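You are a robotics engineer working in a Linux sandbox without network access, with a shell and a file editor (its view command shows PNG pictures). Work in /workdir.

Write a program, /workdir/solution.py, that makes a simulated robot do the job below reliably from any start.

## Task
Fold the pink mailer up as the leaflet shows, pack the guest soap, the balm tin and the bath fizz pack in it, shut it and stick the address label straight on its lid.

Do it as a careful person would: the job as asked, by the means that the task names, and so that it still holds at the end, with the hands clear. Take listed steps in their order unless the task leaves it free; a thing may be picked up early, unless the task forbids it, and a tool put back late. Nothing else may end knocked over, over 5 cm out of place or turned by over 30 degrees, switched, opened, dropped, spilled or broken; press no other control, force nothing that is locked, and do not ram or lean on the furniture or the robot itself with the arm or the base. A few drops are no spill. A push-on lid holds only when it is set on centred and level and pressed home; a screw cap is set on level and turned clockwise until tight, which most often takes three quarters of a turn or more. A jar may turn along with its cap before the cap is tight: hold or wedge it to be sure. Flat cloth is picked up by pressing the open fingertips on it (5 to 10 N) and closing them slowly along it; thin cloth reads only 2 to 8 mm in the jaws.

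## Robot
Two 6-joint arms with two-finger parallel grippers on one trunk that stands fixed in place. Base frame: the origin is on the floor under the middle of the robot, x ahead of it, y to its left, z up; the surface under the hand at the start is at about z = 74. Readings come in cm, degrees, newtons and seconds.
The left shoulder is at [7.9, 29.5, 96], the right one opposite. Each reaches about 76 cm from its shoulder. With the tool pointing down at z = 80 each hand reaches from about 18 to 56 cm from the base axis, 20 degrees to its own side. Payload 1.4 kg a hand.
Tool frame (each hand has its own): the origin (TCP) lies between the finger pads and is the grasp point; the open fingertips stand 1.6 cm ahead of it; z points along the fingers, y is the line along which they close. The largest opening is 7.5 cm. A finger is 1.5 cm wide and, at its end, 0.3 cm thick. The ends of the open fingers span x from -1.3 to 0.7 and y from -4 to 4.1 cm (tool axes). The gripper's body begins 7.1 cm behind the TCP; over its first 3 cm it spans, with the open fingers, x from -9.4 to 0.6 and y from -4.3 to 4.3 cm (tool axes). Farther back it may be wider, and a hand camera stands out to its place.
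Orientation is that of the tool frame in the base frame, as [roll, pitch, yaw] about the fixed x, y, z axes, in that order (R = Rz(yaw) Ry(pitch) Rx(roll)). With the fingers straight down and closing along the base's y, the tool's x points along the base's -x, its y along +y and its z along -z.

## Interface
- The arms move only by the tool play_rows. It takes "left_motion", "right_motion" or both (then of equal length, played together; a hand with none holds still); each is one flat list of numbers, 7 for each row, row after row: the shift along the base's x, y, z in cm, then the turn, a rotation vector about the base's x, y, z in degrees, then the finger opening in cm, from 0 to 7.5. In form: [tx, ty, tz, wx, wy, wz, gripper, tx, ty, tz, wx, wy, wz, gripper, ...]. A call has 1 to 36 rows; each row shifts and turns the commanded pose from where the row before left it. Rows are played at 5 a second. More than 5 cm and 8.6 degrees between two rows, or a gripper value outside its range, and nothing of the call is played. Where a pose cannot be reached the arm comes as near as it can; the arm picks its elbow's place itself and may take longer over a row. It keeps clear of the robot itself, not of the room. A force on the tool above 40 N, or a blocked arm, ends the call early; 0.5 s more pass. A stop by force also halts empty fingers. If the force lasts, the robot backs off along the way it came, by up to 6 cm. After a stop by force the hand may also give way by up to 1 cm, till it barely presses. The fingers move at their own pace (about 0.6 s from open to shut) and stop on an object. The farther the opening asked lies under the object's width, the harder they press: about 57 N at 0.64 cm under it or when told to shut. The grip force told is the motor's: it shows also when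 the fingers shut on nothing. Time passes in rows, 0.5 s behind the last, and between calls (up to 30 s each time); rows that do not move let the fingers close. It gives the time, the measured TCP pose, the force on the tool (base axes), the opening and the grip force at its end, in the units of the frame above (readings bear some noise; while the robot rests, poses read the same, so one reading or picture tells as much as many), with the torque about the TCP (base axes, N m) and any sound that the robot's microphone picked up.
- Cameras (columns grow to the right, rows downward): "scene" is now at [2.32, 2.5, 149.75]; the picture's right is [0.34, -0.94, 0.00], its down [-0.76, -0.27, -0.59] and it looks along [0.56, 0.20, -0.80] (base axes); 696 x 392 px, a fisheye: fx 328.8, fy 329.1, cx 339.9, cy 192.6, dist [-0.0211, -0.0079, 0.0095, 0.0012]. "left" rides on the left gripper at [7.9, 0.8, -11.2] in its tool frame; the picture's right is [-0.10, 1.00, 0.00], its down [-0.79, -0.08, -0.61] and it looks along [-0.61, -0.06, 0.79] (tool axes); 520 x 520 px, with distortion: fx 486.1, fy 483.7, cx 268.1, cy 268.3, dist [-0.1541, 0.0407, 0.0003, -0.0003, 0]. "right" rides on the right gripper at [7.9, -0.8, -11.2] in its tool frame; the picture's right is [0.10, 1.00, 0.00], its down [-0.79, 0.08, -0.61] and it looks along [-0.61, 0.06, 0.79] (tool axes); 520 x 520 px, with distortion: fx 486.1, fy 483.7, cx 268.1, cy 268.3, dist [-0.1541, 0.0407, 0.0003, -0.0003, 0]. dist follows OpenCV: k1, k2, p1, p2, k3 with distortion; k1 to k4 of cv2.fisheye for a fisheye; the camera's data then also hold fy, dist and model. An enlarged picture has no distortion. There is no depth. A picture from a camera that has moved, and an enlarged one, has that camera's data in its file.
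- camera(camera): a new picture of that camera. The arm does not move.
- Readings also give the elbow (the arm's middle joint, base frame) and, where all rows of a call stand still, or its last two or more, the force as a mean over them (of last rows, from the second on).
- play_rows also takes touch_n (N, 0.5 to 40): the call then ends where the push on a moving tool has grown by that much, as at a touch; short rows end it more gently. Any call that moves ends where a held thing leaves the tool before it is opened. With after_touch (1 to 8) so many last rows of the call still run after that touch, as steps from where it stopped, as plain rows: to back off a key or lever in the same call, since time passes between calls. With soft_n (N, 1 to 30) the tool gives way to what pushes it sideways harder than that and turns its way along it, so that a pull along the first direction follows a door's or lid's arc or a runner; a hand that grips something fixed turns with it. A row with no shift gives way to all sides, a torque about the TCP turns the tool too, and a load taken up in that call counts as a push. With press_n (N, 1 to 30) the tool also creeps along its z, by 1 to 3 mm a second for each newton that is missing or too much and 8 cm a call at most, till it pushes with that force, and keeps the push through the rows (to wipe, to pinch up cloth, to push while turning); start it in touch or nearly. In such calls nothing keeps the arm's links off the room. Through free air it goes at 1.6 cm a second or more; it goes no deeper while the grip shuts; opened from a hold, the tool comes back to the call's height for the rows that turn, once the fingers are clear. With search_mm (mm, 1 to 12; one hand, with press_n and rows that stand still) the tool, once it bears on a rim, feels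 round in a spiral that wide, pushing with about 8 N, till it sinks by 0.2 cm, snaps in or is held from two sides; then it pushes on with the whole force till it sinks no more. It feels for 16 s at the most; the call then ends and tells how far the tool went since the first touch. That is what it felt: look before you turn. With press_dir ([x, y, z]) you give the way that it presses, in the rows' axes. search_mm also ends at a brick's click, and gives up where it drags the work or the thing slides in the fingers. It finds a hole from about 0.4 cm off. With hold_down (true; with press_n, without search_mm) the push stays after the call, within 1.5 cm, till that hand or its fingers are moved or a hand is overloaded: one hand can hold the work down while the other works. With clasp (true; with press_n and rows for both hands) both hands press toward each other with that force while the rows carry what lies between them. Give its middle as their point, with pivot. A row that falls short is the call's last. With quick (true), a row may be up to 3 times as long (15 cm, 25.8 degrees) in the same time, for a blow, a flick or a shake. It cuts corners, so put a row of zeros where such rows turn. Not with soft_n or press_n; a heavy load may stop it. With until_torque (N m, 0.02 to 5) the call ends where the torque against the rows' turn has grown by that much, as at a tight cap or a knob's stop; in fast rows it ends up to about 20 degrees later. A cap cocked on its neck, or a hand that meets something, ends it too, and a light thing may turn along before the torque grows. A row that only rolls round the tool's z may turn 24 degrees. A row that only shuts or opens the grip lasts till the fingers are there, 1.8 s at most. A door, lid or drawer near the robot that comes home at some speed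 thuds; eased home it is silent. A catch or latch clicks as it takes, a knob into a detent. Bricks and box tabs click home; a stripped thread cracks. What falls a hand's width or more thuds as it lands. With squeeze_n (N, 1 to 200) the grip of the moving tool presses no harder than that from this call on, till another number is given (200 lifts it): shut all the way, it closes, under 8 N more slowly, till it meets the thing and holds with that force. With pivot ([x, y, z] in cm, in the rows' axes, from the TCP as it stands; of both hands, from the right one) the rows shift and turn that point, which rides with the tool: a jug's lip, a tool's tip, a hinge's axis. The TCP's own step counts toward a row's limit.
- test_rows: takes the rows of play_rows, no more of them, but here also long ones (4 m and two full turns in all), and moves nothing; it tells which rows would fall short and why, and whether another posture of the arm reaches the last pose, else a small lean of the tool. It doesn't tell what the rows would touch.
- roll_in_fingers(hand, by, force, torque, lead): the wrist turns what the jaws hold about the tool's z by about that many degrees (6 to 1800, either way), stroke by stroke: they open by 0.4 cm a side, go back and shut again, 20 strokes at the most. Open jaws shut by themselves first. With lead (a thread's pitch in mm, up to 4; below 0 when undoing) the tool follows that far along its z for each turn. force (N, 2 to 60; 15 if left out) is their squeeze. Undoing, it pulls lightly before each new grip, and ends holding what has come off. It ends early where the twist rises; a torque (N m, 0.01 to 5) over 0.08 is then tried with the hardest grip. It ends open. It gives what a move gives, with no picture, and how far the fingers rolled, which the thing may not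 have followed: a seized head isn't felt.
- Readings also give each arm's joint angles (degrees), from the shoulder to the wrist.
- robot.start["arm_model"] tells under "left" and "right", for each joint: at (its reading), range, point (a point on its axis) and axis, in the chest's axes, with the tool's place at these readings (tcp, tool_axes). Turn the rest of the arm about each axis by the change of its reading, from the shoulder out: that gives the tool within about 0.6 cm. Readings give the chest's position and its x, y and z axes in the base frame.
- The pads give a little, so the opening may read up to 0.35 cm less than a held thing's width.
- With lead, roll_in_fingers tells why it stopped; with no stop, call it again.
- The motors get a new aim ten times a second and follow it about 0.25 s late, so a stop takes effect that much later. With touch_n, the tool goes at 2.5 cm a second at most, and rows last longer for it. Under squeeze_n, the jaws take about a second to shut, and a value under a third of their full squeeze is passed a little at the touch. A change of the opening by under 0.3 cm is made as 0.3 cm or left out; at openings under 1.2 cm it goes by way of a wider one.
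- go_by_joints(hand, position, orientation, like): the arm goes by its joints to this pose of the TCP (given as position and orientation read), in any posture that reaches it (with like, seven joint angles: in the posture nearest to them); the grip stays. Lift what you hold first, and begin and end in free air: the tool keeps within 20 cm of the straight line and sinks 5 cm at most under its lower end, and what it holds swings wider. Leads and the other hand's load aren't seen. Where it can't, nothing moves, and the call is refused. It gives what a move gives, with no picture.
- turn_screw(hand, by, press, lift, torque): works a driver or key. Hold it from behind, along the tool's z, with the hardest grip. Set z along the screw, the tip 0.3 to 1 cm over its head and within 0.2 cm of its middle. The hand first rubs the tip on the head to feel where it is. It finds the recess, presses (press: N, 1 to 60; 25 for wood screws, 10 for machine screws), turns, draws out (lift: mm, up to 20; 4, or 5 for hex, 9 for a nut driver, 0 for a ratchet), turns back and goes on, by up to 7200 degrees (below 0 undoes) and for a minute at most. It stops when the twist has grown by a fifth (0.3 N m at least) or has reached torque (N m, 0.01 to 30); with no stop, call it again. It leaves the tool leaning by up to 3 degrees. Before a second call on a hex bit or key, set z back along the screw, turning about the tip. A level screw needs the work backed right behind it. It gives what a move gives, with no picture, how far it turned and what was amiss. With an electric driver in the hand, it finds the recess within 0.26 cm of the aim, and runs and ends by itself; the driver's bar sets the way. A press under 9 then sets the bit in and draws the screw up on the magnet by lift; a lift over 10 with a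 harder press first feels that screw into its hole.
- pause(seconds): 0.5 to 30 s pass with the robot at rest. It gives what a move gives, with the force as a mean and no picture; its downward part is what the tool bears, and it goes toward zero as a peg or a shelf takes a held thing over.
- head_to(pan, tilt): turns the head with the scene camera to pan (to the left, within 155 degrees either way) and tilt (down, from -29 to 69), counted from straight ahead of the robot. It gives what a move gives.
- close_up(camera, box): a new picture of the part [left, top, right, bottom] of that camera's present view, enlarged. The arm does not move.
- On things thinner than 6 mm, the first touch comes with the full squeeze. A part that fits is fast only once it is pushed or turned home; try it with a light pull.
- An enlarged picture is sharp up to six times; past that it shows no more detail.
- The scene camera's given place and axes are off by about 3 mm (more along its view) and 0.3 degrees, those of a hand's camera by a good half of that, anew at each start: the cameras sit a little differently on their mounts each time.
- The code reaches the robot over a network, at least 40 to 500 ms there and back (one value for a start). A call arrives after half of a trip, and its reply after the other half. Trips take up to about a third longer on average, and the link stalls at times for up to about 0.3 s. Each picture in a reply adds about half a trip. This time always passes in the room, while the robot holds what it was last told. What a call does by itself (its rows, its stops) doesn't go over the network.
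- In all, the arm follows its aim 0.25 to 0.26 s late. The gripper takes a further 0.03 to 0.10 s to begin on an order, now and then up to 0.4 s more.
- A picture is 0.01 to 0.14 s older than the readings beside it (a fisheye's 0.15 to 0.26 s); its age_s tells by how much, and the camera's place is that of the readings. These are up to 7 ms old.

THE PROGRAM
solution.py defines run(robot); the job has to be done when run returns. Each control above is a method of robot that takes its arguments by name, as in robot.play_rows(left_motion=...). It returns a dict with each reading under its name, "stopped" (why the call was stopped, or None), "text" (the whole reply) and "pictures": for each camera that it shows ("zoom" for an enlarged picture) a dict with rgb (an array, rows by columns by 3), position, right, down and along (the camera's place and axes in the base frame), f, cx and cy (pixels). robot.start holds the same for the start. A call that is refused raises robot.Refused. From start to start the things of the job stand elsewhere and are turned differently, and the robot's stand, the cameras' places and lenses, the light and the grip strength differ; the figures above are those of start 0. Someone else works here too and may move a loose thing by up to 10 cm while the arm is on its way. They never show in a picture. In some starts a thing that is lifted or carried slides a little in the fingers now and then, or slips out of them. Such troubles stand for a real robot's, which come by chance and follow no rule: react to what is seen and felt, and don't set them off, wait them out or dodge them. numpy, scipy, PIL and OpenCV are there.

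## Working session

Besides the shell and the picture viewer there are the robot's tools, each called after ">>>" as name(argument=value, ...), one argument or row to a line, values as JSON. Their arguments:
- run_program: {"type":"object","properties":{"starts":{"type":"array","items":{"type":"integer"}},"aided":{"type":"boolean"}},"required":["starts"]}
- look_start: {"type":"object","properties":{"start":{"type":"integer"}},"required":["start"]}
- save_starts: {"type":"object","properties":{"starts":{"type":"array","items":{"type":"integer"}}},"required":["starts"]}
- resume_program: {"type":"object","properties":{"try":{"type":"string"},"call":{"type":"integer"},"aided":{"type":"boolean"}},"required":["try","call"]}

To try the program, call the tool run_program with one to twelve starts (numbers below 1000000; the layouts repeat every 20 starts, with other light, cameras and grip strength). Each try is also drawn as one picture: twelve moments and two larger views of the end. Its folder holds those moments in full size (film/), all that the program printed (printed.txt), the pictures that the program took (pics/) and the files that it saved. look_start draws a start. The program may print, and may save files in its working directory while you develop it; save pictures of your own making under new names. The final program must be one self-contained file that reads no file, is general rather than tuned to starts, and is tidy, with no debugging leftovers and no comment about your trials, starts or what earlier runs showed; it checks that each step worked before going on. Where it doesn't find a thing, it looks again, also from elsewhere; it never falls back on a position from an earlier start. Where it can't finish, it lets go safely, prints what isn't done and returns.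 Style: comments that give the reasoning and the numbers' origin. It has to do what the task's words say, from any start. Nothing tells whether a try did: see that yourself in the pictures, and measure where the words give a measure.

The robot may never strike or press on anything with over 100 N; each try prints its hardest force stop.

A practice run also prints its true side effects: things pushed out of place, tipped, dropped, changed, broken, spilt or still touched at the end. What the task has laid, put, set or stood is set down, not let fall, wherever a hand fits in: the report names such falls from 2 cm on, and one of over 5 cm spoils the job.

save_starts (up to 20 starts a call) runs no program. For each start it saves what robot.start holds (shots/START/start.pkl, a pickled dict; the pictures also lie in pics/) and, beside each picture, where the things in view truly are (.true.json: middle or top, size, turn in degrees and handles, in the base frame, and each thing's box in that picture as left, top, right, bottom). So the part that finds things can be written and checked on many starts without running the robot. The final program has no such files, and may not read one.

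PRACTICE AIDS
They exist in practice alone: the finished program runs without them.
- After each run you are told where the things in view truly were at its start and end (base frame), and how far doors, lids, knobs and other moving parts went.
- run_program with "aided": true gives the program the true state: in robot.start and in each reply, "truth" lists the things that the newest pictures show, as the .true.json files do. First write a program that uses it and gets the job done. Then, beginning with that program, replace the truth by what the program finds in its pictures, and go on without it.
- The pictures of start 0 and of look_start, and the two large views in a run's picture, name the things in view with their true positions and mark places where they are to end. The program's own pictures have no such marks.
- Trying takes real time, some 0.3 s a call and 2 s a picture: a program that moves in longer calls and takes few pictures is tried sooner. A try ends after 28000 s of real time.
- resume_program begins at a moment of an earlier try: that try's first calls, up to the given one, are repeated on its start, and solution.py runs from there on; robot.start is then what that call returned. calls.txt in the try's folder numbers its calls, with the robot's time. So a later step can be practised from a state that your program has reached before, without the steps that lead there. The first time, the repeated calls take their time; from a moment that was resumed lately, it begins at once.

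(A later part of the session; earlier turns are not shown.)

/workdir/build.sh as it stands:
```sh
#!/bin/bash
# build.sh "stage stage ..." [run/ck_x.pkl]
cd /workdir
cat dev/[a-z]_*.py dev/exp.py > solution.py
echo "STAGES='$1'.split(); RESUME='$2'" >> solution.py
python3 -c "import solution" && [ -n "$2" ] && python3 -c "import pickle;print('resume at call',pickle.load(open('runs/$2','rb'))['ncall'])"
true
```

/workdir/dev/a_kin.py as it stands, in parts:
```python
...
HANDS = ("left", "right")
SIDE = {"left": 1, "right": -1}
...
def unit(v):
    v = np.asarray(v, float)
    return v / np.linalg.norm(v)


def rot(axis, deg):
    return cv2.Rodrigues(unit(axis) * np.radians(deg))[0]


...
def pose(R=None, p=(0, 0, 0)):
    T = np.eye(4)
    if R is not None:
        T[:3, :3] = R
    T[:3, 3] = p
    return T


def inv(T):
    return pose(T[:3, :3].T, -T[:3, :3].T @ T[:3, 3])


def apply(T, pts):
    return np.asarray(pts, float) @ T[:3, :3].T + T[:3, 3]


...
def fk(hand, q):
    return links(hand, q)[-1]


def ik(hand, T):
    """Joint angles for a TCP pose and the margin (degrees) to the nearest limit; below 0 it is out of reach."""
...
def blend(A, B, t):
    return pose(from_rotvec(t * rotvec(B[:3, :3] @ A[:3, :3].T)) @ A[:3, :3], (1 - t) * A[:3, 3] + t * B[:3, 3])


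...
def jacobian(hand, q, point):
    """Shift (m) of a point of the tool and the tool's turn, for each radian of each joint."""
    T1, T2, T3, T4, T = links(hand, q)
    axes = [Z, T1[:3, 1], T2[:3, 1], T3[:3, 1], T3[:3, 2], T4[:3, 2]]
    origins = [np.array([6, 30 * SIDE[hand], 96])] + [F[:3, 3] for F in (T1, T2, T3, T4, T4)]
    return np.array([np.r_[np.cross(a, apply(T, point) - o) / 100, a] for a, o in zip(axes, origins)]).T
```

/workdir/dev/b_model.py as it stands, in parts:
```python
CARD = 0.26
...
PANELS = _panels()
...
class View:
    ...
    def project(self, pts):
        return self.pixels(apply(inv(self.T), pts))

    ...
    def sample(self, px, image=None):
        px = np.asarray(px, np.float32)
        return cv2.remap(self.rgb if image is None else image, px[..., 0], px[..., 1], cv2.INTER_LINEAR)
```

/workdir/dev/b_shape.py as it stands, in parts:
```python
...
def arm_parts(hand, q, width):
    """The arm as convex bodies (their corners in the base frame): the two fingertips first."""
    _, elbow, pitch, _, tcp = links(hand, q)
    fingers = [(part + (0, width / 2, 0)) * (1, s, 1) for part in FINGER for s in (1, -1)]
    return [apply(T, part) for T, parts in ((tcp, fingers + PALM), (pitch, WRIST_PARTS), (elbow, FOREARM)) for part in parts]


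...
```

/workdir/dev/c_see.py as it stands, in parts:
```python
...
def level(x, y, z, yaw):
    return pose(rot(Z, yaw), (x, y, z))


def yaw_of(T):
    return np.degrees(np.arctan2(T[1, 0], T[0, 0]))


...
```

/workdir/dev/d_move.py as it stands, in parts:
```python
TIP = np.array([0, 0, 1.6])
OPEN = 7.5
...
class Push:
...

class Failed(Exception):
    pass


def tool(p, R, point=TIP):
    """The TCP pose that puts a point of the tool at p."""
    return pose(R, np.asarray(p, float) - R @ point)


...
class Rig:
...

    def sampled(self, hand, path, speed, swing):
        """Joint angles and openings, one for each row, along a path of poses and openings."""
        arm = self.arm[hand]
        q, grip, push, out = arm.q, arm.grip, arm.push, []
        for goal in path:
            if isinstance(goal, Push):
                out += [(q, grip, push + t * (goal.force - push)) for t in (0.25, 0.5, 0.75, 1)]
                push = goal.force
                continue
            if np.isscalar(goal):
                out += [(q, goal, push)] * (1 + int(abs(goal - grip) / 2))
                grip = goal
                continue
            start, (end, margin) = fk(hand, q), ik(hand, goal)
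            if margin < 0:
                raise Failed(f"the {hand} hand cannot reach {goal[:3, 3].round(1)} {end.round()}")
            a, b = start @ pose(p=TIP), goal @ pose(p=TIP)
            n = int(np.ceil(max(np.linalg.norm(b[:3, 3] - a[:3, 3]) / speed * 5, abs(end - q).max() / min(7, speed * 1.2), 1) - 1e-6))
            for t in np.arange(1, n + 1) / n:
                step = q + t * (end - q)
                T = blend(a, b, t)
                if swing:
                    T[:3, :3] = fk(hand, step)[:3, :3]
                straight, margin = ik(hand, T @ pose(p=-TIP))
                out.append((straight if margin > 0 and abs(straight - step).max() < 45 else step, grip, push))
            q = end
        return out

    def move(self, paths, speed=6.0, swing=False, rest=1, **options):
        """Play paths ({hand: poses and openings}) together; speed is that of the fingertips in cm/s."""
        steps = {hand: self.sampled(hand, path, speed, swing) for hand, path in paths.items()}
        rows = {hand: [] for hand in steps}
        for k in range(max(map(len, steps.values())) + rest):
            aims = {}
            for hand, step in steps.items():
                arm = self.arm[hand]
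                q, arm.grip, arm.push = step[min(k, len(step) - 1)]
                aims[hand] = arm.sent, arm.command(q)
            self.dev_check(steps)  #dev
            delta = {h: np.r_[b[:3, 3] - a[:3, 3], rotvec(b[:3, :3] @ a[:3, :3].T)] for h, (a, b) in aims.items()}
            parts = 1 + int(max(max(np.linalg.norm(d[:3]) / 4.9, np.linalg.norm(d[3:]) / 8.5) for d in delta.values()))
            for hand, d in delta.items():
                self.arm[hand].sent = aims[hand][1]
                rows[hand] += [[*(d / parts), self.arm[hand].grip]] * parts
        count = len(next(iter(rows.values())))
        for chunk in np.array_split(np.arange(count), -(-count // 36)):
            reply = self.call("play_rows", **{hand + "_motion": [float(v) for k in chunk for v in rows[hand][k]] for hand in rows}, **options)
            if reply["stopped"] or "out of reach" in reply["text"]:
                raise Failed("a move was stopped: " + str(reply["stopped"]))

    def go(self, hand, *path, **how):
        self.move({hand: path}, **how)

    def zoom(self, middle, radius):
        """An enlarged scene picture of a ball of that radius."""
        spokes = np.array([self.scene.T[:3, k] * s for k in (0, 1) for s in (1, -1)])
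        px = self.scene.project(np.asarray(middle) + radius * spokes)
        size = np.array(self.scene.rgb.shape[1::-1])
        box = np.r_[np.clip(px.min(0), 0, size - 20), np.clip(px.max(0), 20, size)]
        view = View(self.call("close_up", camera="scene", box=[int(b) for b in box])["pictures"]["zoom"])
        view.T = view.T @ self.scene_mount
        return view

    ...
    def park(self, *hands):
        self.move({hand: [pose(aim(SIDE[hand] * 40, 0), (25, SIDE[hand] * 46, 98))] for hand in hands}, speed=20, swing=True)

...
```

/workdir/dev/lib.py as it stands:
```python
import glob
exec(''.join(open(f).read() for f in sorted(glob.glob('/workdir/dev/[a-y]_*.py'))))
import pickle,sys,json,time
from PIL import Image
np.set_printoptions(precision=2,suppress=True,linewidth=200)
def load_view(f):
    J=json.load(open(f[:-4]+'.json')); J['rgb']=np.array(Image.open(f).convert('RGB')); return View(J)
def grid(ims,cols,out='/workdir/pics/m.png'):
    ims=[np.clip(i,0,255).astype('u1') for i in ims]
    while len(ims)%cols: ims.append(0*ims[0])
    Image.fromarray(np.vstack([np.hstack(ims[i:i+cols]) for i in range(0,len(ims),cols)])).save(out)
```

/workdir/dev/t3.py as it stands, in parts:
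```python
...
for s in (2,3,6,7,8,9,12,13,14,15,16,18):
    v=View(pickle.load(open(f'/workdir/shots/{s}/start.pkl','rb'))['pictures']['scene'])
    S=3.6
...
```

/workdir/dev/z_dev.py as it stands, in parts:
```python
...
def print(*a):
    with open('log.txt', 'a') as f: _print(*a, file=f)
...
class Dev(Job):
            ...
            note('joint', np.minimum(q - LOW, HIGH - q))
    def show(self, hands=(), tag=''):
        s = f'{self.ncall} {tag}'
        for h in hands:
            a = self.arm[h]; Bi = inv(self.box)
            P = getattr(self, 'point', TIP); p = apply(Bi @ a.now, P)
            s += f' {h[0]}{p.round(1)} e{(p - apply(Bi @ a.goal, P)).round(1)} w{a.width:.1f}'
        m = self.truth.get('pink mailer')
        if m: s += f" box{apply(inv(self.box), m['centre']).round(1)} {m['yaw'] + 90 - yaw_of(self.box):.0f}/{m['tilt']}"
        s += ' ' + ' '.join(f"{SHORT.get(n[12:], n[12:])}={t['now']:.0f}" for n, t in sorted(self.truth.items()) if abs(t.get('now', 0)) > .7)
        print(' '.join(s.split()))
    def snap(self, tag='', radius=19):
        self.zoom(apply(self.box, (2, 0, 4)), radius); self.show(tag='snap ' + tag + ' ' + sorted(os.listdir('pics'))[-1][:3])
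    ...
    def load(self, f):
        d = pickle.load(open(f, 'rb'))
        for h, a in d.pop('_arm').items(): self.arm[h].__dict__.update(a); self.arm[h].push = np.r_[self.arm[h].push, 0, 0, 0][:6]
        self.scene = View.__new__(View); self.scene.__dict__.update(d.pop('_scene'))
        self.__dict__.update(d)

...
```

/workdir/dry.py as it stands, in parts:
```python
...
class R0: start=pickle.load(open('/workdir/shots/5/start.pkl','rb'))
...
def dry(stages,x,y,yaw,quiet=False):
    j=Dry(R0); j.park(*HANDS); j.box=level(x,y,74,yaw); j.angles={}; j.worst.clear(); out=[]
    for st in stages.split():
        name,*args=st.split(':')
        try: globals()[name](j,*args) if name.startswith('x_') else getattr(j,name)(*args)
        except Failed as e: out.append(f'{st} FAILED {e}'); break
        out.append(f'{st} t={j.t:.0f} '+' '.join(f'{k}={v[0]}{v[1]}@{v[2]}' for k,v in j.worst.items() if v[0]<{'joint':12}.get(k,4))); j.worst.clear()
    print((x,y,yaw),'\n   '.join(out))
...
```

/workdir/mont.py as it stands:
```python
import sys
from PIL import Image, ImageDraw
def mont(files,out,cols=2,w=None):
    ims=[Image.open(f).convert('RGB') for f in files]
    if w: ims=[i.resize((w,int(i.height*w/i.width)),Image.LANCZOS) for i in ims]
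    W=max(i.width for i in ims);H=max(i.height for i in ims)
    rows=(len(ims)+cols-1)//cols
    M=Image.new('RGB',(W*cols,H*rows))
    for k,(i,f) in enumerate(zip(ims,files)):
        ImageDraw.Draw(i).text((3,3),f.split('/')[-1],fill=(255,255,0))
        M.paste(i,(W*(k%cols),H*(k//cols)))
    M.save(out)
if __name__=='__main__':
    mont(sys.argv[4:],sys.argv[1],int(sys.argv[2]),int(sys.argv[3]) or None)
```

>>> resume_program(
  try="023_start5",
  call=61,
  aided=true,
)

```text
start 5: the program ran to its end; ended at 232 s after 31 calls; force stops 0; side effects: gift box is still touched; picture: runs/026_start5/film.png
truly, at the start (base frame, cm): pink mailer middle [40.2, -1.0, 74.1], turned -87.0 degrees; guest soap middle [48.1, 23.7, 75.9], turned -64.0 degrees; pink mailer inside top [40.6, -1.0, 74.3], turned -87.0 degrees; balm tin middle [55.1, 27.2, 75.8], turned -64.0 degrees; bath fizz pack middle [62.1, 30.6, 76.0], turned -64.0 degrees; pink mailer right front ear middle [32.6, -12.3, 74.1], turned to -0.0 degrees (shut 90.0, open 0.0); pink mailer front wall middle [32.0, -1.4, 74.1], turned to 0.0 degrees (shut 90.0, open 0.0); pink mailer right outer wall middle [40.7, -12.5, 74.1], turned to -0.0 degrees (shut 90.0, open 0.0); pink mailer right wall top middle [40.9, -15.5, 74.1], turned to 0.0 degrees (shut 90.0, open 0.0); pink mailer right inner wall middle [41.0, -18.4, 74.1], turned to 0.0 degrees (shut 90.0, open 0.0); pink mailer left front ear middle [31.6, 9.6, 74.1], turned to -0.0 degrees (shut 90.0, open 0.0); pink mailer right back ear middle [48.9, -11.6, 74.1], turned to 0.0 degrees (shut 90.0, open 0.0); pink mailer left outer wall middle [39.7, 10.5, 74.1], turned to -0.0 degrees (shut 90.0, open 0.0); pink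 mailer back wall middle [48.5, -0.7, 74.1], turned to -0.0 degrees (shut 90.0, open 0.0); pink mailer left wall top middle [39.6, 13.5, 74.1], turned to 0.0 degrees (shut 90.0, open 0.0); pink mailer left inner wall middle [39.5, 16.4, 74.1], turned to 0.0 degrees (shut 90.0, open 0.0)
truly, at the end (base frame, cm): pink mailer middle [42.3, -0.6, 74.1], turned -77.0 degrees; guest soap middle [48.1, 23.7, 75.9], turned -64.0 degrees; pink mailer inside top [42.7, -0.5, 74.3], turned -77.0 degrees; balm tin middle [55.1, 27.2, 75.8], turned -64.0 degrees; bath fizz pack middle [62.1, 30.6, 76.0], turned -64.0 degrees; address label middle [48.3, -43.4, 81.5], turned -80.0 degrees; pink mailer left outer wall middle [39.8, 10.6, 74.2], turned to 0.6 degrees (shut 90.0, open 0.0); pink mailer left wall top middle [39.1, 13.6, 74.2], turned to -0.1 degrees (shut 90.0, open 0.0); pink mailer back wall middle [50.5, 1.3, 74.3], turned to 3.6 degrees (shut 90.0, open 0.0); pink mailer left inner wall middle [38.5, 16.4, 74.2], turned to -0.0 degrees (shut 90.0, open 0.0); pink mailer left front ear middle [32.0, 8.3, 74.8], turned to 0.0 degrees (shut 90.0, open 0.0); pink mailer right lid wing middle [60.6, -6.3, 74.8], turned to 0.1 degrees (shut 90.0, open 0.0); pink mailer lid middle [58.4, 3.1, 74.8], turned to -0.1 degrees (shut 90.0, open 0.0); pink mailer front wall middle [34.4, -2.4, 74.9], turned to 15.6 degrees (shut 90.0, open 0.0); pink mailer tuck flap middle [65.9, 4.8, 75.3], turned to 0.9 degrees (shut 90.0, open 0.0); pink mailer right back ear middle [52.7, -9.4, 74.5], turned to 5.6 degrees (shut 90.0, open 0.0)
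truly, parts that move: pink mailer right front ear turns from 90 (shut) to 0 (open) degrees: -0 at the start, -0 to 1.3 on the way, 1.3 at the end; pink mailer front wall turns from 90 (shut) to 0 (open) degrees: 0 at the start, 0 to 31.4 on the way, 15.6 at the end; pink mailer right outer wall turns from 90 (shut) to 0 (open) degrees: -0 at the start, -0 to 0.1 on the way, 0.1 at the end; pink mailer right wall top turns from 90 (shut) to 0 (open) degrees: 0 at the start, 0 to 0.3 on the way, 0.3 at the end; pink mailer right inner wall turns from 90 (shut) to 0 (open) degrees: 0 at the start, 0 to 18.3 on the way, 18.3 at the end; pink mailer left front ear turns from 90 (shut) to 0 (open) degrees: -0 at the start, -0 to -0 on the way, 0 at the end; pink mailer right back ear turns from 90 (shut) to 0 (open) degrees: 0 at the start, 0 to 5.6 on the way, 5.6 at the end; pink mailer left outer wall turns from 90 (shut) to 0 (open) degrees: -0 at the start, -0 to 0.9 on the way, 0.6 at the end
```

```bash
cd /workdir && ./L 2 2 500
```

```text
runs/026_start5
== x_re done: call 61 t 147.8 {}
== x_hold done: call 64 t 156.9 {'hands': (6.7, [6, 5], 63), 'trunk': (13.9, [9], 62), 'table': (3.1, [4], 64), 'joint': (12.4, [3], 62)}
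67 r[-10.8 -4.1 0.4] e[-1.2 -0.1 -0. ] w7.5 box[-0.1 -0.1 0.1] 0/0 B=6 F=14 Lid=-1 RFe=1
68 r[-9.5 -4.4 0.4] e[-1.4 -0.4 -0.6] w7.5 box[ 0.2 -0.2 0.1] 2/0 B=6 F=15 RFe=1 Ri=18
69 r[-9. -4.4 1.6] e[-1.2 -0.4 -1. ] w7.5 box[ 0.3 -0.2 0.2] 2/0 B=6 F=29 RFe=1 Ri=18
70 r[-7.7 -5.5 2.7] e[-2.1 -1.5 -1.2] w7.5 box[ 1.3 -0.5 0.3] 8/1 B=6 F=31 Lo=1 RFe=1
71 r[-9.3 -4.4 1.5] e[-0.2 -0.4 -0.2] w7.5 box[ 1.3 -0.4 0.1] 8/0 B=6 F=15 Lo=1 RFe=1
72 r[-2.1 -3.9 0.8] e[-0.2 0.1 0. ] w7.5 box[ 1.3 -0.4 0.1] 8/0 B=6 F=15 Lo=1 RBe=6 RFe=1
73 r[-7.3 -4.1 3.5] e[-0.1 -0.1 -0.1] w7.5 box[ 1.3 -0.4 0.1] 8/0 B=6 F=15 Lo=1 RFe=1
74 r[-3.2 -4.1 2.3] e[-0.4 -0.1 -0.2] w0.0 box[ 1.3 -0.4 0.1] 8/0 B=6 F=15 Lo=1 RFe=1
75 r[-7.1 -4. 3.5] e[-0.2 0. -0.2] w0.0 box[ 1.3 -0.4 0.1] 8/0 B=6 F=15 Lo=1 RFe=1
76 r[-3.4 -3.7 3.1] e[-0.2 0.3 0.1] w0.0 box[ 1.3 -0.4 0.1] 8/0 B=6 F=15 Lo=1 RFe=1
77 r[-8.6 -4. 2.7] e[-0.2 -0. -0.1] w0.0 box[ 1.3 -0.4 0.1] 8/0 B=6 F=15 Lo=1 Lid=-1 RFe=1
78 r[-3.5 -3.8 3.1] e[-0.3 0.2 0. ] w0.0 box[ 1.3 -0.4 0.1] 8/0 B=6 F=15 Lo=1 RFe=1
79 r[-9.4 -4. 1.3] e[-0.2 0. -0.2] w0.0 box[ 1.3 -0.4 0.1] 8/0 B=6 F=15 Lo=1 Lid=-1 RFe=1
80 r[-3.4 -3.8 3. ] e[-0.2 0.2 -0. ] w0.0 box[ 1.3 -0.4 0.1] 8/0 B=6 F=15 Lo=1 RFe=1
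81 r[-9.8 -4.1 0.2] e[-0.3 -0.1 0.1] w0.0 box[ 1.3 -0.4 0.1] 8/0 B=6 F=15 Lo=1 Lid=-1 RFe=1
82 r[-3.4 -3.7 3. ] e[-0.2 0.3 -0.1] w0.0 box[ 1.3 -0.4 0.1] 8/0 B=6 F=16 Lo=1 RFe=1
83 r[-3. -3.6 8.9] e[-0.4 0.4 -0.1] w0.0 box[ 1.3 -0.4 0.1] 8/0 B=6 F=16 Lo=1 Lid=-1 RFe=1
== x_fs done: call 83 t 210.4 {'hands': (3.4, [6, 6], 74), 'trunk': (4.7, [4], 74), 'table': (4.2, [4], 67), 'joint': (28.1, [3], 83)}
85 r[20.3 -2.9 0.6] e[-0.2 0.1 0.5] w0.0 box[ 1.3 -0.4 0.1] 8/0 F=16 Lo=1 RBe=6 tuck flap=1
86 r[19.6 -3.1 0.6] e[ 1.6 -0.1 0.5] w0.0 box[ 1.3 -0.4 0.1] 7/0 F=16 Lo=1 RBe=6 tuck flap=1
87 r[17.8 -3.4 0.6] e[ 1.8 -0.4 0.5] w0.0 box[ 1.2 -0.3 0.1] 7/0 F=16 Lo=1 RBe=6 tuck flap=1
88 r[15.9 -3.6 0.6] e[ 1.9 -0.6 0.5] w0.0 box[ 1.1 -0.3 0.1] 7/0 F=16 RBe=6 tuck flap=1
89 r[13.9 -3.7 0.6] e[ 1.9 -0.7 0.5] w0.0 box[ 1. -0.3 0.1] 6/0 F=16 RBe=6 tuck flap=1
90 snap 121 box[ 1. -0.3 0.1] 6/0 F=16 RBe=6 tuck flap=1
91 r[19.5 -2.2 9.5] e[-0.5 0.8 -0.5] w0.0 box[ 2. -0.5 0.1] 11/0 B=4 F=16 RBe=6 tuck flap=1
92 snap 123 box[ 2. -0.5 0.1] 11/0 B=4 F=16 RBe=6 tuck flap=1
== x_cat done: call 92 t 231.6 {'hands': (7.4, [6, 4], 84), 'trunk': (20.4, [15], 85), 'table': (3.4, [9], 85), 'joint': (31.7, [3], 84)}
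```

```bash
cd /workdir && cat > dev/t8.py <<'EOF'
exec(open('/workdir/dev/lib.py').read())
ims=[]
for s in range(20):
    st=pickle.load(open(f'shots/{s}/start.pkl','rb')); v=View(st['pictures']['scene'])
    x,y=np.meshgrid(np.arange(85,5,-1/2.6),np.arange(60,-60,-1/2.6),indexing='ij')
    im=v.sample(v.project(np.stack([x,y,np.full_like(x,74)],-1))).copy()
    px=lambda p:np.int32(np.c_[(60-p[:,1])*2.6,(85-p[:,0])*2.6])
    T={}
    for f in glob.glob(f'shots/{s}/pics/*.true.json'):
        for t in json.load(open(f))['things']: T[t['name']]=t
    if s==0: print(T.keys(), T['gift board'], T['address label'])
    for n,t in T.items():
        if n in('gift board','address label'):
            c=t.get('centre',t.get('middle')); a,b=np.array(t['size'][:2])/2; F=level(*c,t['yaw'])
            cv2.polylines(im,[px(apply(F,[(a,b,0),(a,-b,0),(-a,-b,0),(-a,b,0)]))],True,(0,0,255),1)
    for P in PANELS.values():
        cv2.polylines(im,[px(apply(level(37,0,74,0),np.c_[P[3],np.zeros(len(P[3]))]))],True,(0,160,0),1)
    cv2.putText(im,str(s),(4,16),0,.6,(255,0,0),2); ims.append(im)
grid(ims,5)
EOF
python3 dev/t8.py
```

```text
dict_keys(['pink mailer', 'guest soap', 'pink mailer inside', 'balm tin', 'bath fizz pack', 'address label', 'pink mailer front wall', 'pink mailer left inner wall', 'pink mailer right front ear', 'pink mailer left wall top', 'pink mailer left front ear', 'gift board', 'pink mailer right outer wall', 'pink mailer left outer wall', 'pink mailer right wall top', 'pink mailer back wall']) {'name': 'gift board', 'centre': [45.1, 35.5, 74.4], 'size': [12.0, 23.0, 0.8], 'yaw': -178.0, 'tilt': 0, 'foot_top_z': [74.0, 74.8], 'box': [288, 145, 551, 286]} {'name': 'address label', 'centre': [45.2, -35.6, 81.5], 'size': [6.0, 9.0, 0.0], 'yaw': -78.0, 'tilt': 0, 'foot_top_z':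 [81.4, 81.6]}
```

View /workdir/pics/m.png

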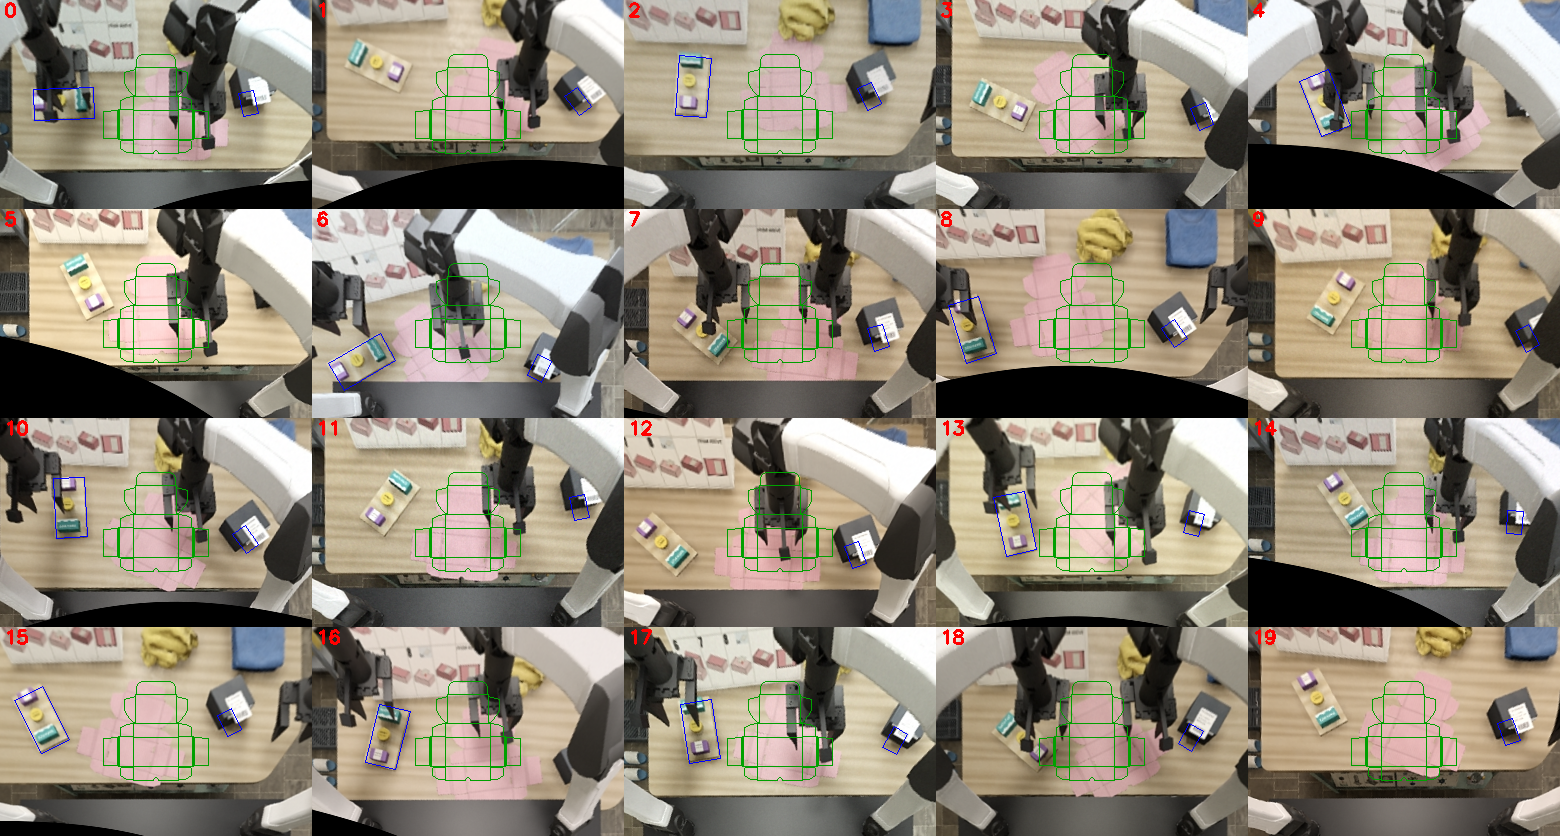

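```bash
cd /workdir && python3 - <<'EOF'
s=open('dev/d_move.py').read()
s=s.replace('''class Failed(Exception):''','''class Pace:
    def __init__(self, speed, swing=False):
        self.speed, self.swing = speed, swing


TRAVEL, BRISK, STEADY, SLOW = Pace(22, swing=True), Pace(12), Pace(6), Pace(3)


class Failed(Exception):''')
a=s.index('    def sampled('); b=s.index('    def move(')
s=s[:a]+'''    def sampled(self, hand, path, speed, swing):
        """Joint angles, opening and push, one for each row, along a path of poses, openings, pushes and paces."""
        arm = self.arm[hand]
        q, grip, push, out = arm.q, arm.grip, arm.push, []
        for goal in path:
            if isinstance(goal, Pace):
                speed, swing = goal.speed, goal.swing
            elif isinstance(goal, Push):
                out += [(q, grip, push + t * (goal.force - push)) for t in (1 / 3, 2 / 3, 1)]
                push = goal.force
            elif np.isscalar(goal):
                grip = goal
                out.append((q, grip, push))
            else:
                goal, width = goal if isinstance(goal, tuple) else (goal, grip)
                start, (end, margin) = fk(hand, q), ik(hand, goal)
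                if margin < 0:
                    raise Failed(f"the {hand} hand cannot reach {goal[:3, 3].round(1)} {end.round()}")
                a, b = start @ pose(p=TIP), goal @ pose(p=TIP)
                travel = max(np.linalg.norm(b[:3, 3] - a[:3, 3]), abs(width - grip) / 2)
                n = int(np.ceil(max(travel / speed * 5, abs(end - q).max() / min(7, speed * 1.2), 1) - 1e-6))
                for t in np.arange(1, n + 1) / n:
                    step = q + t * (end - q)
                    T = blend(a, b, t)
                    if swing:
                        T[:3, :3] = fk(hand, step)[:3, :3]
                    straight, margin = ik(hand, T @ pose(p=-TIP))
                    out.append((straight if margin > 0 and abs(straight - step).max() < 45 else step, grip + t * (width - grip), push))
                q, grip = end, width
        return out

'''+s[b:]
open('dev/d_move.py','w').write(s)
s=open('dev/z_dev.py').read()
s=s.replace('''    def snap(''','''    def true_box(self):
        m = self.truth['pink mailer']; return level(*m['centre'][:2], self.table, m['yaw'] + 90)
    def look(self, *a, **k):
        self.snap('look')
        if not hasattr(self, 'fix'):
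            T = self.true_box(); self.fix = np.r_[self.box[:2, 3] - T[:2, 3], 0]
        self.box = pose(p=self.fix) @ self.true_box()
        for n, t in self.truth.items():
            n = n[12:].replace(' wall', '').replace('lid wing', 'wing').replace(' flap', '')
            if n in PANELS and 'now' in t: self.angles[n] = t['now']
    def snap(''')
open('dev/z_dev.py','w').write(s)
s=open('dry.py').read()
s=s.replace("    def show(","    def look(self,*a,**k): pass\n    def show(").replace(" j.angles={};","")
open('dry.py','w').write(s)
EOF
cp dev/exp.py dev/old_exp.txt
cat > dev/e_job.py <<'EOF'


def cosd(deg):
    return np.cos(np.radians(deg))


def sind(deg):
    return np.sin(np.radians(deg))


def jaws(camera, lean=0, roll=0):
    """Tool axes: from fingers straight down with the camera toward that heading, the hand leans to the camera's side
    (the pads keep their planes) and rolls to the left of it (one fingertip rises over the other)."""
    return rot(Z, camera) @ rot(X, -roll) @ rot(Y, lean) @ np.diag([1., -1, -1])


def fingertip(R, toward, width):
    """The lowest corner of the fingertip that lies toward a direction, on its pad."""
    return np.array([-np.clip(4 * R[2, 0], -0.6, 0.6), np.sign(R[:, 1] @ toward) * width / 2, 1.6])


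class Job(Rig):
    def __init__(self, robot):
        super().__init__(robot)
        self.angles = dict.fromkeys(PANELS, 0.0)

    def at(self, p, R, point=TIP):
        return self.box @ tool(p, R, point)

    def hold(self, hand, u, v, R, force=20, width=OPEN):
        point = fingertip(R, X, 0)
        T = [self.at((u, v, z), R, point) for z in (8, 1.2, 0.1)]
        self.go(hand, TRAVEL, (T[0], width), BRISK, T[1], SLOW, T[2], Push(-force * Z, point))

    def let_go(self, hand, rise=8):
        self.go(hand, Push(), BRISK, pose(p=rise * Z) @ self.arm[hand].goal)

    def drag(self, hand, goal, force=6):
        R = jaws(180 - SIDE[hand] * 40, 0)
        R = rot(Z, (yaw_of(goal) - yaw_of(self.box)) / 2) @ R
        self.hold(hand, 2, 0, R, force)
        self.go(hand, STEADY, goal @ inv(self.box) @ self.arm[hand].goal, rest=2)
        self.box = goal
        self.let_go(hand)

    def pinch_up(self, hand, hinge, out, length, camera, lean, top=45):
        across = np.cross(out, Z)
        pivot = np.array(hinge) + (length + 0.8 - OPEN) * out

        def T(z, roll, width):
            R = rot(across, roll) @ jaws(camera, lean)
            return self.at(pivot + z * Z, R, fingertip(R, -out, width))

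        R = jaws(camera, lean)
        self.go(hand, TRAVEL, (T(7, -2, OPEN), OPEN), BRISK, T(1.3, -2, OPEN), SLOW, T(0.1, -2, OPEN), Push(-12 * Z, fingertip(R, -out, 4)))
        self.go(hand, 0, rest=3, squeeze_n=8)
        self.go(hand, Push(-22 * Z, fingertip(R, -out, 6.5)), squeeze_n=14)
        path = []
        for angle in np.linspace(0, top, 1 + top // 10)[1:]:
            chord = length * cosd(angle) + OPEN - length - 0.8, length * sind(angle) - CARD
            width, roll = np.hypot(*chord), np.degrees(np.arctan2(*chord[::-1]))
            path.append(T(0.1, roll, width))
        self.go(hand, Pace(5), *path)
        self.go(hand, OPEN, Push(), STEADY, T(3.5, 0.7 * roll, width), BRISK, T(8, 0, width), squeeze_n=200)

    def swing_over(self, hand, hinge, out, length, start, end, R, width):
        point = fingertip(R, out, width)
        down = unit(np.cross(R[:, 1], np.cross(out, Z)))
        down *= -np.sign(down[2])
        overlap = min(1.5, length * sind(start) / -down[2])

        def T(angle, radius, below=0.0):
            return self.at(hinge + radius * (cosd(angle) * out + sind(angle) * Z) + CARD / 2 * Z + below * down, R, point)

        upright = np.degrees(np.arctan2(-down[2], -down @ out))
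        self.go(hand, TRAVEL, (pose(p=6 * Z) @ T(0, length + 1.2), width), BRISK, T(8, length + 1.2), SLOW, T(0, length + 0.5), T(start, length - 1, overlap - sind(start)))
        self.go(hand, STEADY, *[T(a, length - 1, overlap) for a in np.linspace(start, upright, 6)[1:]])
        self.go(hand, STEADY, *[T(a, length - 1.5) for a in np.linspace(upright, end, 7)[1:]], Push(-6 * Z, point))
        self.go(hand, Push(), BRISK, *[T(a, length - 1.5) for a in np.linspace(end, 70, 5)[1:]], T(70, length + 3))

    def raise_front(self):
        self.pinch_up("right", (-5.65, -5, 0), -X, 5.4, -90, 20)
        self.park("right")
        self.angles["front"] = 15
        self.look()
        self.hold("left", 2, 5.5, jaws(180, 0))
        self.swing_over("right", np.array((-5.65, -6, 0)), -X, 5.4, self.angles["front"], 172, jaws(-90, 35, -20), 4)
        self.angles["front"] = 90
EOF
cat > dev/exp.py <<'EOF'
def x_v(j): j.verbose=True
def x_drag(j,x=35,y=0,f=6):
    j.look()
    j.drag('left',level(float(x),float(y),j.table,0),float(f)); j.park('left'); j.look()
def x_rev(j):
    R=jaws(-90,35,0); P=fingertip(R,X,0); hand='right'; j.snap()
    A=lambda a,r=3.8:j.at((-5.65-r*cosd(a),-6,.13+r*sind(a)),R,P)
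    j.go(hand,BRISK,0,j.at((-3,-12,8),R,P),j.at((-3,-12,1.5),R,P))
    j.go(hand,SLOW,j.at((-7.5,-12,1.5),R,P))
    j.go(hand,BRISK,j.at((-3,-12,1.5),R,P),j.at((-3,-6,8),R,P),A(140))
    for a in (60,30,-5):
        j.go(hand,*[A(x) for x in np.linspace(130,a,7)],speed=6,rest=3)
        j.go(hand,*[A(x) for x in np.linspace(a,130,5)],speed=12)
    j.go(hand,j.at((-3,-6,8),R,P)); j.snap()
EOF
python3 dry.py "x_drag raise_front x_rev" 34.4 -7.5 -2; ./build.sh "x_v x_drag raise_front x_rev" 024_start0/ck_calibrate.pkl
```

```text
(34.4, -7.5, -2.0) x_drag FAILED the left hand cannot reach [36.4 -7.6 83.6] [-50.  77.  14.  89.   0.  -9.]
resume at call 31
```

```bash
cd /workdir && sed -i 's/R = jaws(180 - SIDE\[hand\] \* 40, 0)/R = jaws(180 - SIDE[hand] * 40, 20)/' dev/e_job.py && python3 dry.py "x_drag raise_front x_rev" 34.4 -7.5 -2; ./build.sh "x_v x_drag raise_front x_rev" 024_start0/ck_calibrate.pkl
```

```text
(34.4, -7.5, -2.0) x_drag t=17 
   raise_front t=61 hands=3.4[5, 5]@16 trunk=0.3[6]@13 table=3.1[5]@10
   x_rev t=86 
resume at call 31
```

```bash
cd /workdir && python3 dry.py "x_drag:37 raise_front x_rev" 34.4 -7.5 -2; ./build.sh "x_v x_drag:37 raise_front x_rev" 024_start0/ck_calibrate.pkl
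```

```text
(34.4, -7.5, -2.0) x_drag:37 t=17 
   raise_front t=60 hands=3.4[5, 5]@15 trunk=2.2[6]@13 table=3.1[5]@10
   x_rev t=85 
resume at call 31
```

>>> resume_program(
  try="024_start0",
  call=31,
  aided=true,
)

```text
start 0: the program ran to its end; ended at 126 s after 16 calls; force stops 1, the hardest at 51 N; side effects: gift box is still touched; picture: runs/027_start0/film.png
truly, at the start (base frame, cm): pink mailer middle [34.4, -7.5, 74.1], turned -92.0 degrees; guest soap middle [44.9, 43.3, 75.9], turned -178.0 degrees; pink mailer inside top [34.8, -7.5, 74.3], turned -92.0 degrees; balm tin middle [45.1, 35.5, 75.8], turned -178.0 degrees; bath fizz pack middle [45.4, 27.7, 76.0], turned -178.0 degrees; address label middle [45.2, -35.6, 81.5], turned -78.0 degrees; pink mailer front wall middle [26.2, -7.2, 74.1], turned to 0.0 degrees (shut 90.0, open 0.0); pink mailer left inner wall middle [35.1, 9.9, 74.1], turned to 0.0 degrees (shut 90.0, open 0.0); pink mailer right front ear middle [25.9, -18.1, 74.1], turned to -0.0 degrees (shut 90.0, open 0.0); pink mailer left wall top middle [35.0, 7.0, 74.1], turned to 0.0 degrees (shut 90.0, open 0.0); pink mailer left front ear middle [26.7, 3.8, 74.1], turned to -0.0 degrees (shut 90.0, open 0.0); gift board middle [45.1, 35.5, 74.4], turned -178.0 degrees; pink mailer right outer wall middle [34.0, -19.0, 74.1], turned to -0.0 degrees (shut 90.0, open 0.0); pink mailer left outer wall middle [34.9, 4.0, 74.1], turned to -0.0 degrees (shut 90.0, open 0.0); pink mailer right wall top middle [33.9, -22.0, 74.1], turned to 0.0 degrees (shut 90.0, open 0.0); pink mailer back wall middle [42.8, -7.8, 74.1], turned to -0.0 degrees (shut 90.0, open 0.0)
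truly, at the end (base frame, cm): pink mailer middle [36.7, -3.4, 74.2], turned -94.0 degrees; guest soap middle [44.9, 43.3, 75.9], turned -178.0 degrees; pink mailer inside top [37.1, -3.4, 74.3], turned -94.0 degrees; balm tin middle [45.1, 35.5, 75.8], turned -178.0 degrees; bath fizz pack middle [45.4, 27.7, 76.0], turned -178.0 degrees; address label middle [45.2, -35.6, 81.5], turned -78.0 degrees; pink mailer right front ear middle [28.0, -13.9, 74.7], turned to 0.0 degrees (shut 90.0, open 0.0); pink mailer left outer wall middle [37.4, 8.1, 74.2], turned to 0.1 degrees (shut 90.0, open 0.0); pink mailer front wall middle [28.5, -2.9, 74.8], turned to 13.6 degrees (shut 90.0, open 0.0); pink mailer back wall middle [45.0, -3.9, 74.1], turned to -0.0 degrees (shut 90.0, open 0.0); pink mailer left back ear middle [45.5, 7.0, 74.2], turned to 0.0 degrees (shut 90.0, open 0.0); pink mailer left wall top middle [37.6, 11.1, 74.2], turned to 0.0 degrees (shut 90.0, open 0.0); pink mailer left front ear middle [29.3, 8.0, 74.7], turned to 0.0 degrees (shut 90.0, open 0.0); pink mailer right outer wall middle [36.0, -14.9, 74.2], turned to 0.1 degrees (shut 90.0, open 0.0); pink mailer left inner wall middle [37.8, 14.0, 74.2], turned to 0.0 degrees (shut 90.0, open 0.0); pink mailer right wall top middle [35.8, -17.9, 74.2], turned to -0.0 degrees (shut 90.0, open 0.0)
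truly, parts that move: pink mailer front wall turns from 90 (shut) to 0 (open) degrees: 0 at the start, 0 to 38.5 on the way, 13.6 at the end; pink mailer left inner wall turns from 90 (shut) to 0 (open) degrees: 0 at the start, 0 to 0 on the way, 0 at the end; pink mailer right front ear turns from 90 (shut) to 0 (open) degrees: -0 at the start, -0 to -0 on the way, 0 at the end; pink mailer left wall top turns from 90 (shut) to 0 (open) degrees: 0 at the start, 0 to 0 on the way, 0 at the end; pink mailer left front ear turns from 90 (shut) to 0 (open) degrees: -0 at the start, -0 to -0 on the way, 0 at the end; pink mailer right outer wall turns from 90 (shut) to 0 (open) degrees: -0 at the start, -0 to 0.1 on the way, 0.1 at the end; pink mailer left outer wall turns from 90 (shut) to 0 (open) degrees: -0 at the start, -0 to 0.1 on the way, 0.1 at the end; pink mailer right wall top turns from 90 (shut) to 0 (open) degrees: 0 at the start, 0 to 0 on the way, -0 at the end
```

```bash
cd /workdir && ./L 4 4 350
```

```text
runs/027_start0
== x_v done: call 31 t 77.9 {}
32 snap look 043 box[-0.3 0.1 0.1] -0/0
33 l[ 1.8 -0. 0.7] e[-0.6 0.3 0.4] w7.5 box[-0.2 -0. 0.1] 0/0
34 l[4.3 5.8 0.7] e[-0.2 -1.6 0.4] w7.5 box[1.5 4. 0.2] -2/0
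35 l[ 2.2 -0.8 8.5] e[-0.2 -0.5 0.2] w7.5 box[-0.6 -3.4 0.2] -4/0
36 l[-12.1 46.2 22.4] e[-0.1 0.2 -0.1] w7.5 box[-0.6 -3.4 0.2] -4/0
37 snap look 050 box[-0.6 -3.4 0.2] -4/0
== x_drag_37 done: call 37 t 91.8 {'hands': (27.1, [5, 2], 33), 'trunk': (9.1, [9], 33), 'table': (5.8, [4], 33), 'joint': (12.4, [3], 36)}
38 r[-8.8 -5. 0.4] e[-0.7 -0.6 0.3] w7.5 box[-0.2 0.1 0.2] 0/0
39 r[-8.3 -5. 0.4] e[-0.2 -0.6 0.2] w6.0 box[-0.4 0.1 0.2] 0/0
40 r[-8.7 -5.3 0.1] e[-0.6 -0.8 -0.1] w5.8 box[-0.4 0.1 0.2] 0/0
41 r[-7.5 -5.2 2. ] e[-0.7 -0.7 -0. ] w5.0 box[-0.2 0.1 0.2] 0/0 F=38
42 r[-7.7 -4.4 8.2] e[-0.3 0. 0. ] w7.5 box[-0. 0.1 0.2] 0/0 F=14
43 r[ -8.6 -43.4 22.4] e[ 0.1 -0.2 0. ] w7.5 box[-0. 0.1 0.2] 0/0
44 snap look 060 box[-0. 0.1 0.2] 0/0
45 l[1.2 5.1 0.2] e[-0.8 -0.4 0.1] w7.5 box[-0.3 0.1 0.2] 0/0 F=14
   !! 46 ['stops so far: 1, the hardest at 51 N', 'stopped in row 33 (right hand): the force on the tool passed its limit at 51 N (the readings are from after the stop); the commanded pose is now the measured one']
46 r[-11.4 -6.5 1.1] e[-3.7 -1. 0. ] w4.0 box[-0.3 0.1 0.2] 0/0 F=14
th + 1.2), width), BRISK, T(8, length + 1.2), SLOW, T(0, length + 0.5), T(start, length - 1, overlap - sind(start)))
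    ~~~~~~~^^^^^^^^^^^^^^^^^^^^^^^^^^^^^^^^^^^^^^^^^^^^^^^^^^^^^^^^^^^^^^^^^^^^^^^^^^^^^^^^^^^^^^^^^^^^^^^^^^^^^^^^^^^^^^^^^^^^^^^^^^^^^^^^^^^^^^^^^^^^^^^^^^^^^^^^^^^^^
  File "solution.py", line 472, in go
    self.move({hand: path}, **how)
    ~~~~~~~~~^^^^^^^^^^^^^^^^^^^^^
  File "solution.py", line 469, in move
    raise Failed("a move was stopped: " + str(reply["stopped"]))
<run_path>.Failed: a move was stopped: stopped in row 33 (right hand): the force on the tool passed its limit at 51 N (the readings are from after the stop); the commanded pose is now the measured one

47 snap fail 064 box[-0.3 0.1 0.2] 0/0 F=14
```

View /workdir/pics/m.png

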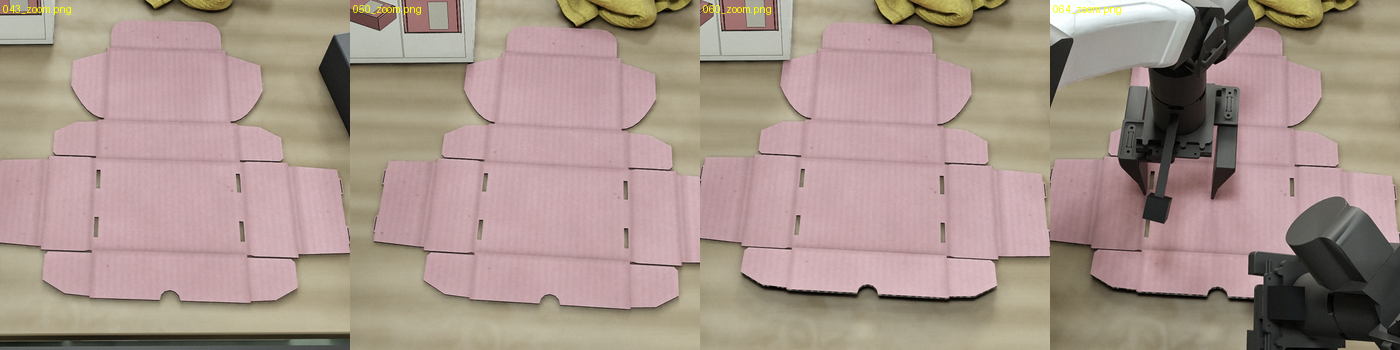

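```bash
cd /workdir && ls runs/027_start0 runs/027_start0/film; tail -3 runs/027_start0/calls.txt | cut -c1-600; cat runs/027_start0/printed.txt | tail -5
```

```text
runs/027_start0:
calls.txt
ck_x_drag_37.pkl
ck_x_v.pkl
film
film.png
log.txt
pics
printed.txt
solution.py
truths.jsonl

runs/027_start0/film:
00_0s.png
01_14s.png
02_20s.png
03_40s.png
04_48s.png
05_63s.png
06_68s.png
07_84s.png
08_92s.png
09_105s.png
10_114s.png
11_126s.png
45 119.0 s play_rows
46 126.0 s play_rows
47 126.1 s close_up
```

```bash
cd /workdir && cat > /tmp/a.py <<'EOF'
import sys; sys.argv=['x']; __name__='m'
exec(open('/workdir/dry.py').read())
class D2(Dry):
    def dev_check(s,hands):
        if s.ncall+1==int(CALL):
            a=s.arm['right']; s.k=getattr(s,'k',0)+1
            P=arm_parts('right',a.q,a.grip); Ji=np.linalg.inv(jacobian('right',a.q,np.zeros(3)).T)
            print(s.k,a.q.round(),apply(inv(s.box)@a.goal,TIP).round(1),round(a.grip,1),abs(Ji[:3]).max(0).round(0), round(min(p[:,2].min() for p in P)-74,1))
CALL=10
j=D2(R0); j.park(*HANDS); j.box=level(37,-3.4,74,-4); j.raise_front() if 0 else None
CALL=9
j.raise_front()
EOF
python3 /tmp/a.py
```

```text
1 [-34.  -2. 109.  70.   1.  -4.] [ -9.1 -40.4  21.2] 7.2 [3. 3. 4. 4. 0. 3.] 21.2
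2 [-27.  -8. 117.  65.   1.  -7.] [ -9.2 -37.5  20.1] 7.0 [4. 3. 4. 4. 0. 4.] 20.0
3 [-20. -14. 124.  61.   2. -10.] [ -9.3 -34.6  18.9] 6.7 [4. 4. 4. 4. 1. 4.] 18.8
4 [-12. -18. 130.  57.   2. -12.] [ -9.5 -31.7  17.7] 6.4 [5. 4. 4. 4. 1. 5.] 17.5
5 [ -3. -22. 135.  52.   2. -13.] [ -9.6 -28.8  16.5] 6.2 [5. 4. 4. 4. 1. 5.] 16.3
6 [  6. -25. 140.  47.   2. -14.] [ -9.7 -25.9  15.4] 5.9 [6. 5. 4. 4. 2. 5.] 15.0
7 [ 15. -27. 144.  41.   1. -16.] [ -9.8 -23.   14.2] 5.6 [6. 5. 3. 5. 2. 5.] 13.7
8 [ 23. -27. 148.  35.   1. -18.] [ -9.9 -20.1  13. ] 5.3 [5. 5. 3. 5. 2. 5.] 12.4
9 [ 31. -26. 151.  27.   1. -20.] [-10.  -17.1  11.8] 5.1 [5. 4. 3. 5. 2. 4.] 11.1
10 [ 37. -23. 154.  19.   1. -24.] [-10.1 -14.2  10.7] 4.8 [4. 4. 3. 6. 2. 4.] 9.9
11 [ 42. -19. 156.   9.   2. -29.] [-10.3 -11.3   9.5] 4.5 [4. 4. 3. 6. 2. 3.] 8.6
12 [ 46. -13. 158.  -1.   4. -35.] [-10.4  -8.4   8.3] 4.3 [4. 4. 2. 7. 2. 3.] 7.3
13 [ 48.  -6. 158. -12.   7. -41.] [-10.5  -5.5   7.1] 4.0 [4. 5. 3. 7. 2. 3.] 6.0
14 [ 48.  -1. 160. -18.   7. -41.] [-10.5  -5.5   5.4] 4.0 [4. 6. 3. 7. 2. 3.] 4.3
15 [ 48.   5. 161. -25.   7. -41.] [-10.4  -5.5   3.7] 4.0 [4. 6. 3. 7. 2. 3.] 2.6
16 [ 48.  12. 162. -33.   7. -42.] [-10.4  -5.5   2.1] 4.0 [4. 7. 3. 7. 2. 3.] 0.9
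17 [ 48.  14. 162. -34.   8. -42.] [-10.1  -5.5   1.6] 4.0 [4. 7. 3. 7. 2. 3.] 0.5
18 [ 47.  16. 161. -36.   8. -43.] [-9.8 -5.5  1.1] 4.0 [3. 7. 3. 7. 2. 3.] 0.0
19 [ 46.  16. 160. -35.   9. -43.] [-9.3 -5.5  1.1] 4.0 [3. 7. 3. 7. 2. 3.] 0.0
20 [ 45.  16. 160. -35.  10. -44.] [-8.8 -5.5  1.1] 4.0 [3. 6. 3. 7. 2. 3.] 0.0
21 [ 44.  17. 159. -34.  10. -45.] [-8.2 -5.5  1.1] 4.0 [3. 6. 3. 7. 2. 3.] 0.0
22 [ 43.  17. 158. -33.  11. -46.] [-7.7 -5.5  1.1] 4.0 [3. 6. 3. 6. 2. 3.] 0.0
23 [ 43.  17. 158. -33.  11. -46.] [-7.7 -5.5  1.1] 4.0 [3. 6. 3. 6. 2. 3.] 0.0
```

```bash
cd /workdir && cat > /tmp/a.py <<'EOF'
exec(open('/workdir/dev/lib.py').read())
for q in ([44,17,159,-34,10,-45],[43,30,110,20,0,-40],[43,50,70,60,0,-40]):
    J=jacobian('right',np.array(q,float),TIP)[:3]; C=J@np.diag(1/np.array([80,80,80,10,10,10.]))@J.T*100
    w,v=np.linalg.eigh(C); print(q,apply(fk('right',np.array(q,float)),TIP).round(),(1/w).round(1),v.T.round(2).tolist())
EOF
python3 /tmp/a.py; python3 mont.py pics/m.png 2 600 runs/027_start0/film/11_126s.png runs/027_start0/pics/064_zoom.png
```

```text
[44, 17, 159, -34, 10, -45] [28. -8. 75.] [35.9  2.1  0.9] [[-0.38, -0.37, 0.85], [-0.69, 0.73, 0.01], [-0.62, -0.58, -0.53]]
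[43, 30, 110, 20, 0, -40] [38. -4. 79.] [7.3 1.8 0.9] [[-0.41, -0.19, 0.89], [-0.63, 0.77, -0.12], [-0.66, -0.61, -0.43]]
[43, 50, 70, 60, 0, -40] [39. -3. 80.] [3.8 1.7 1.2] [[-0.21, 0.03, 0.98], [-0.65, 0.74, -0.16], [-0.73, -0.67, -0.14]]
```

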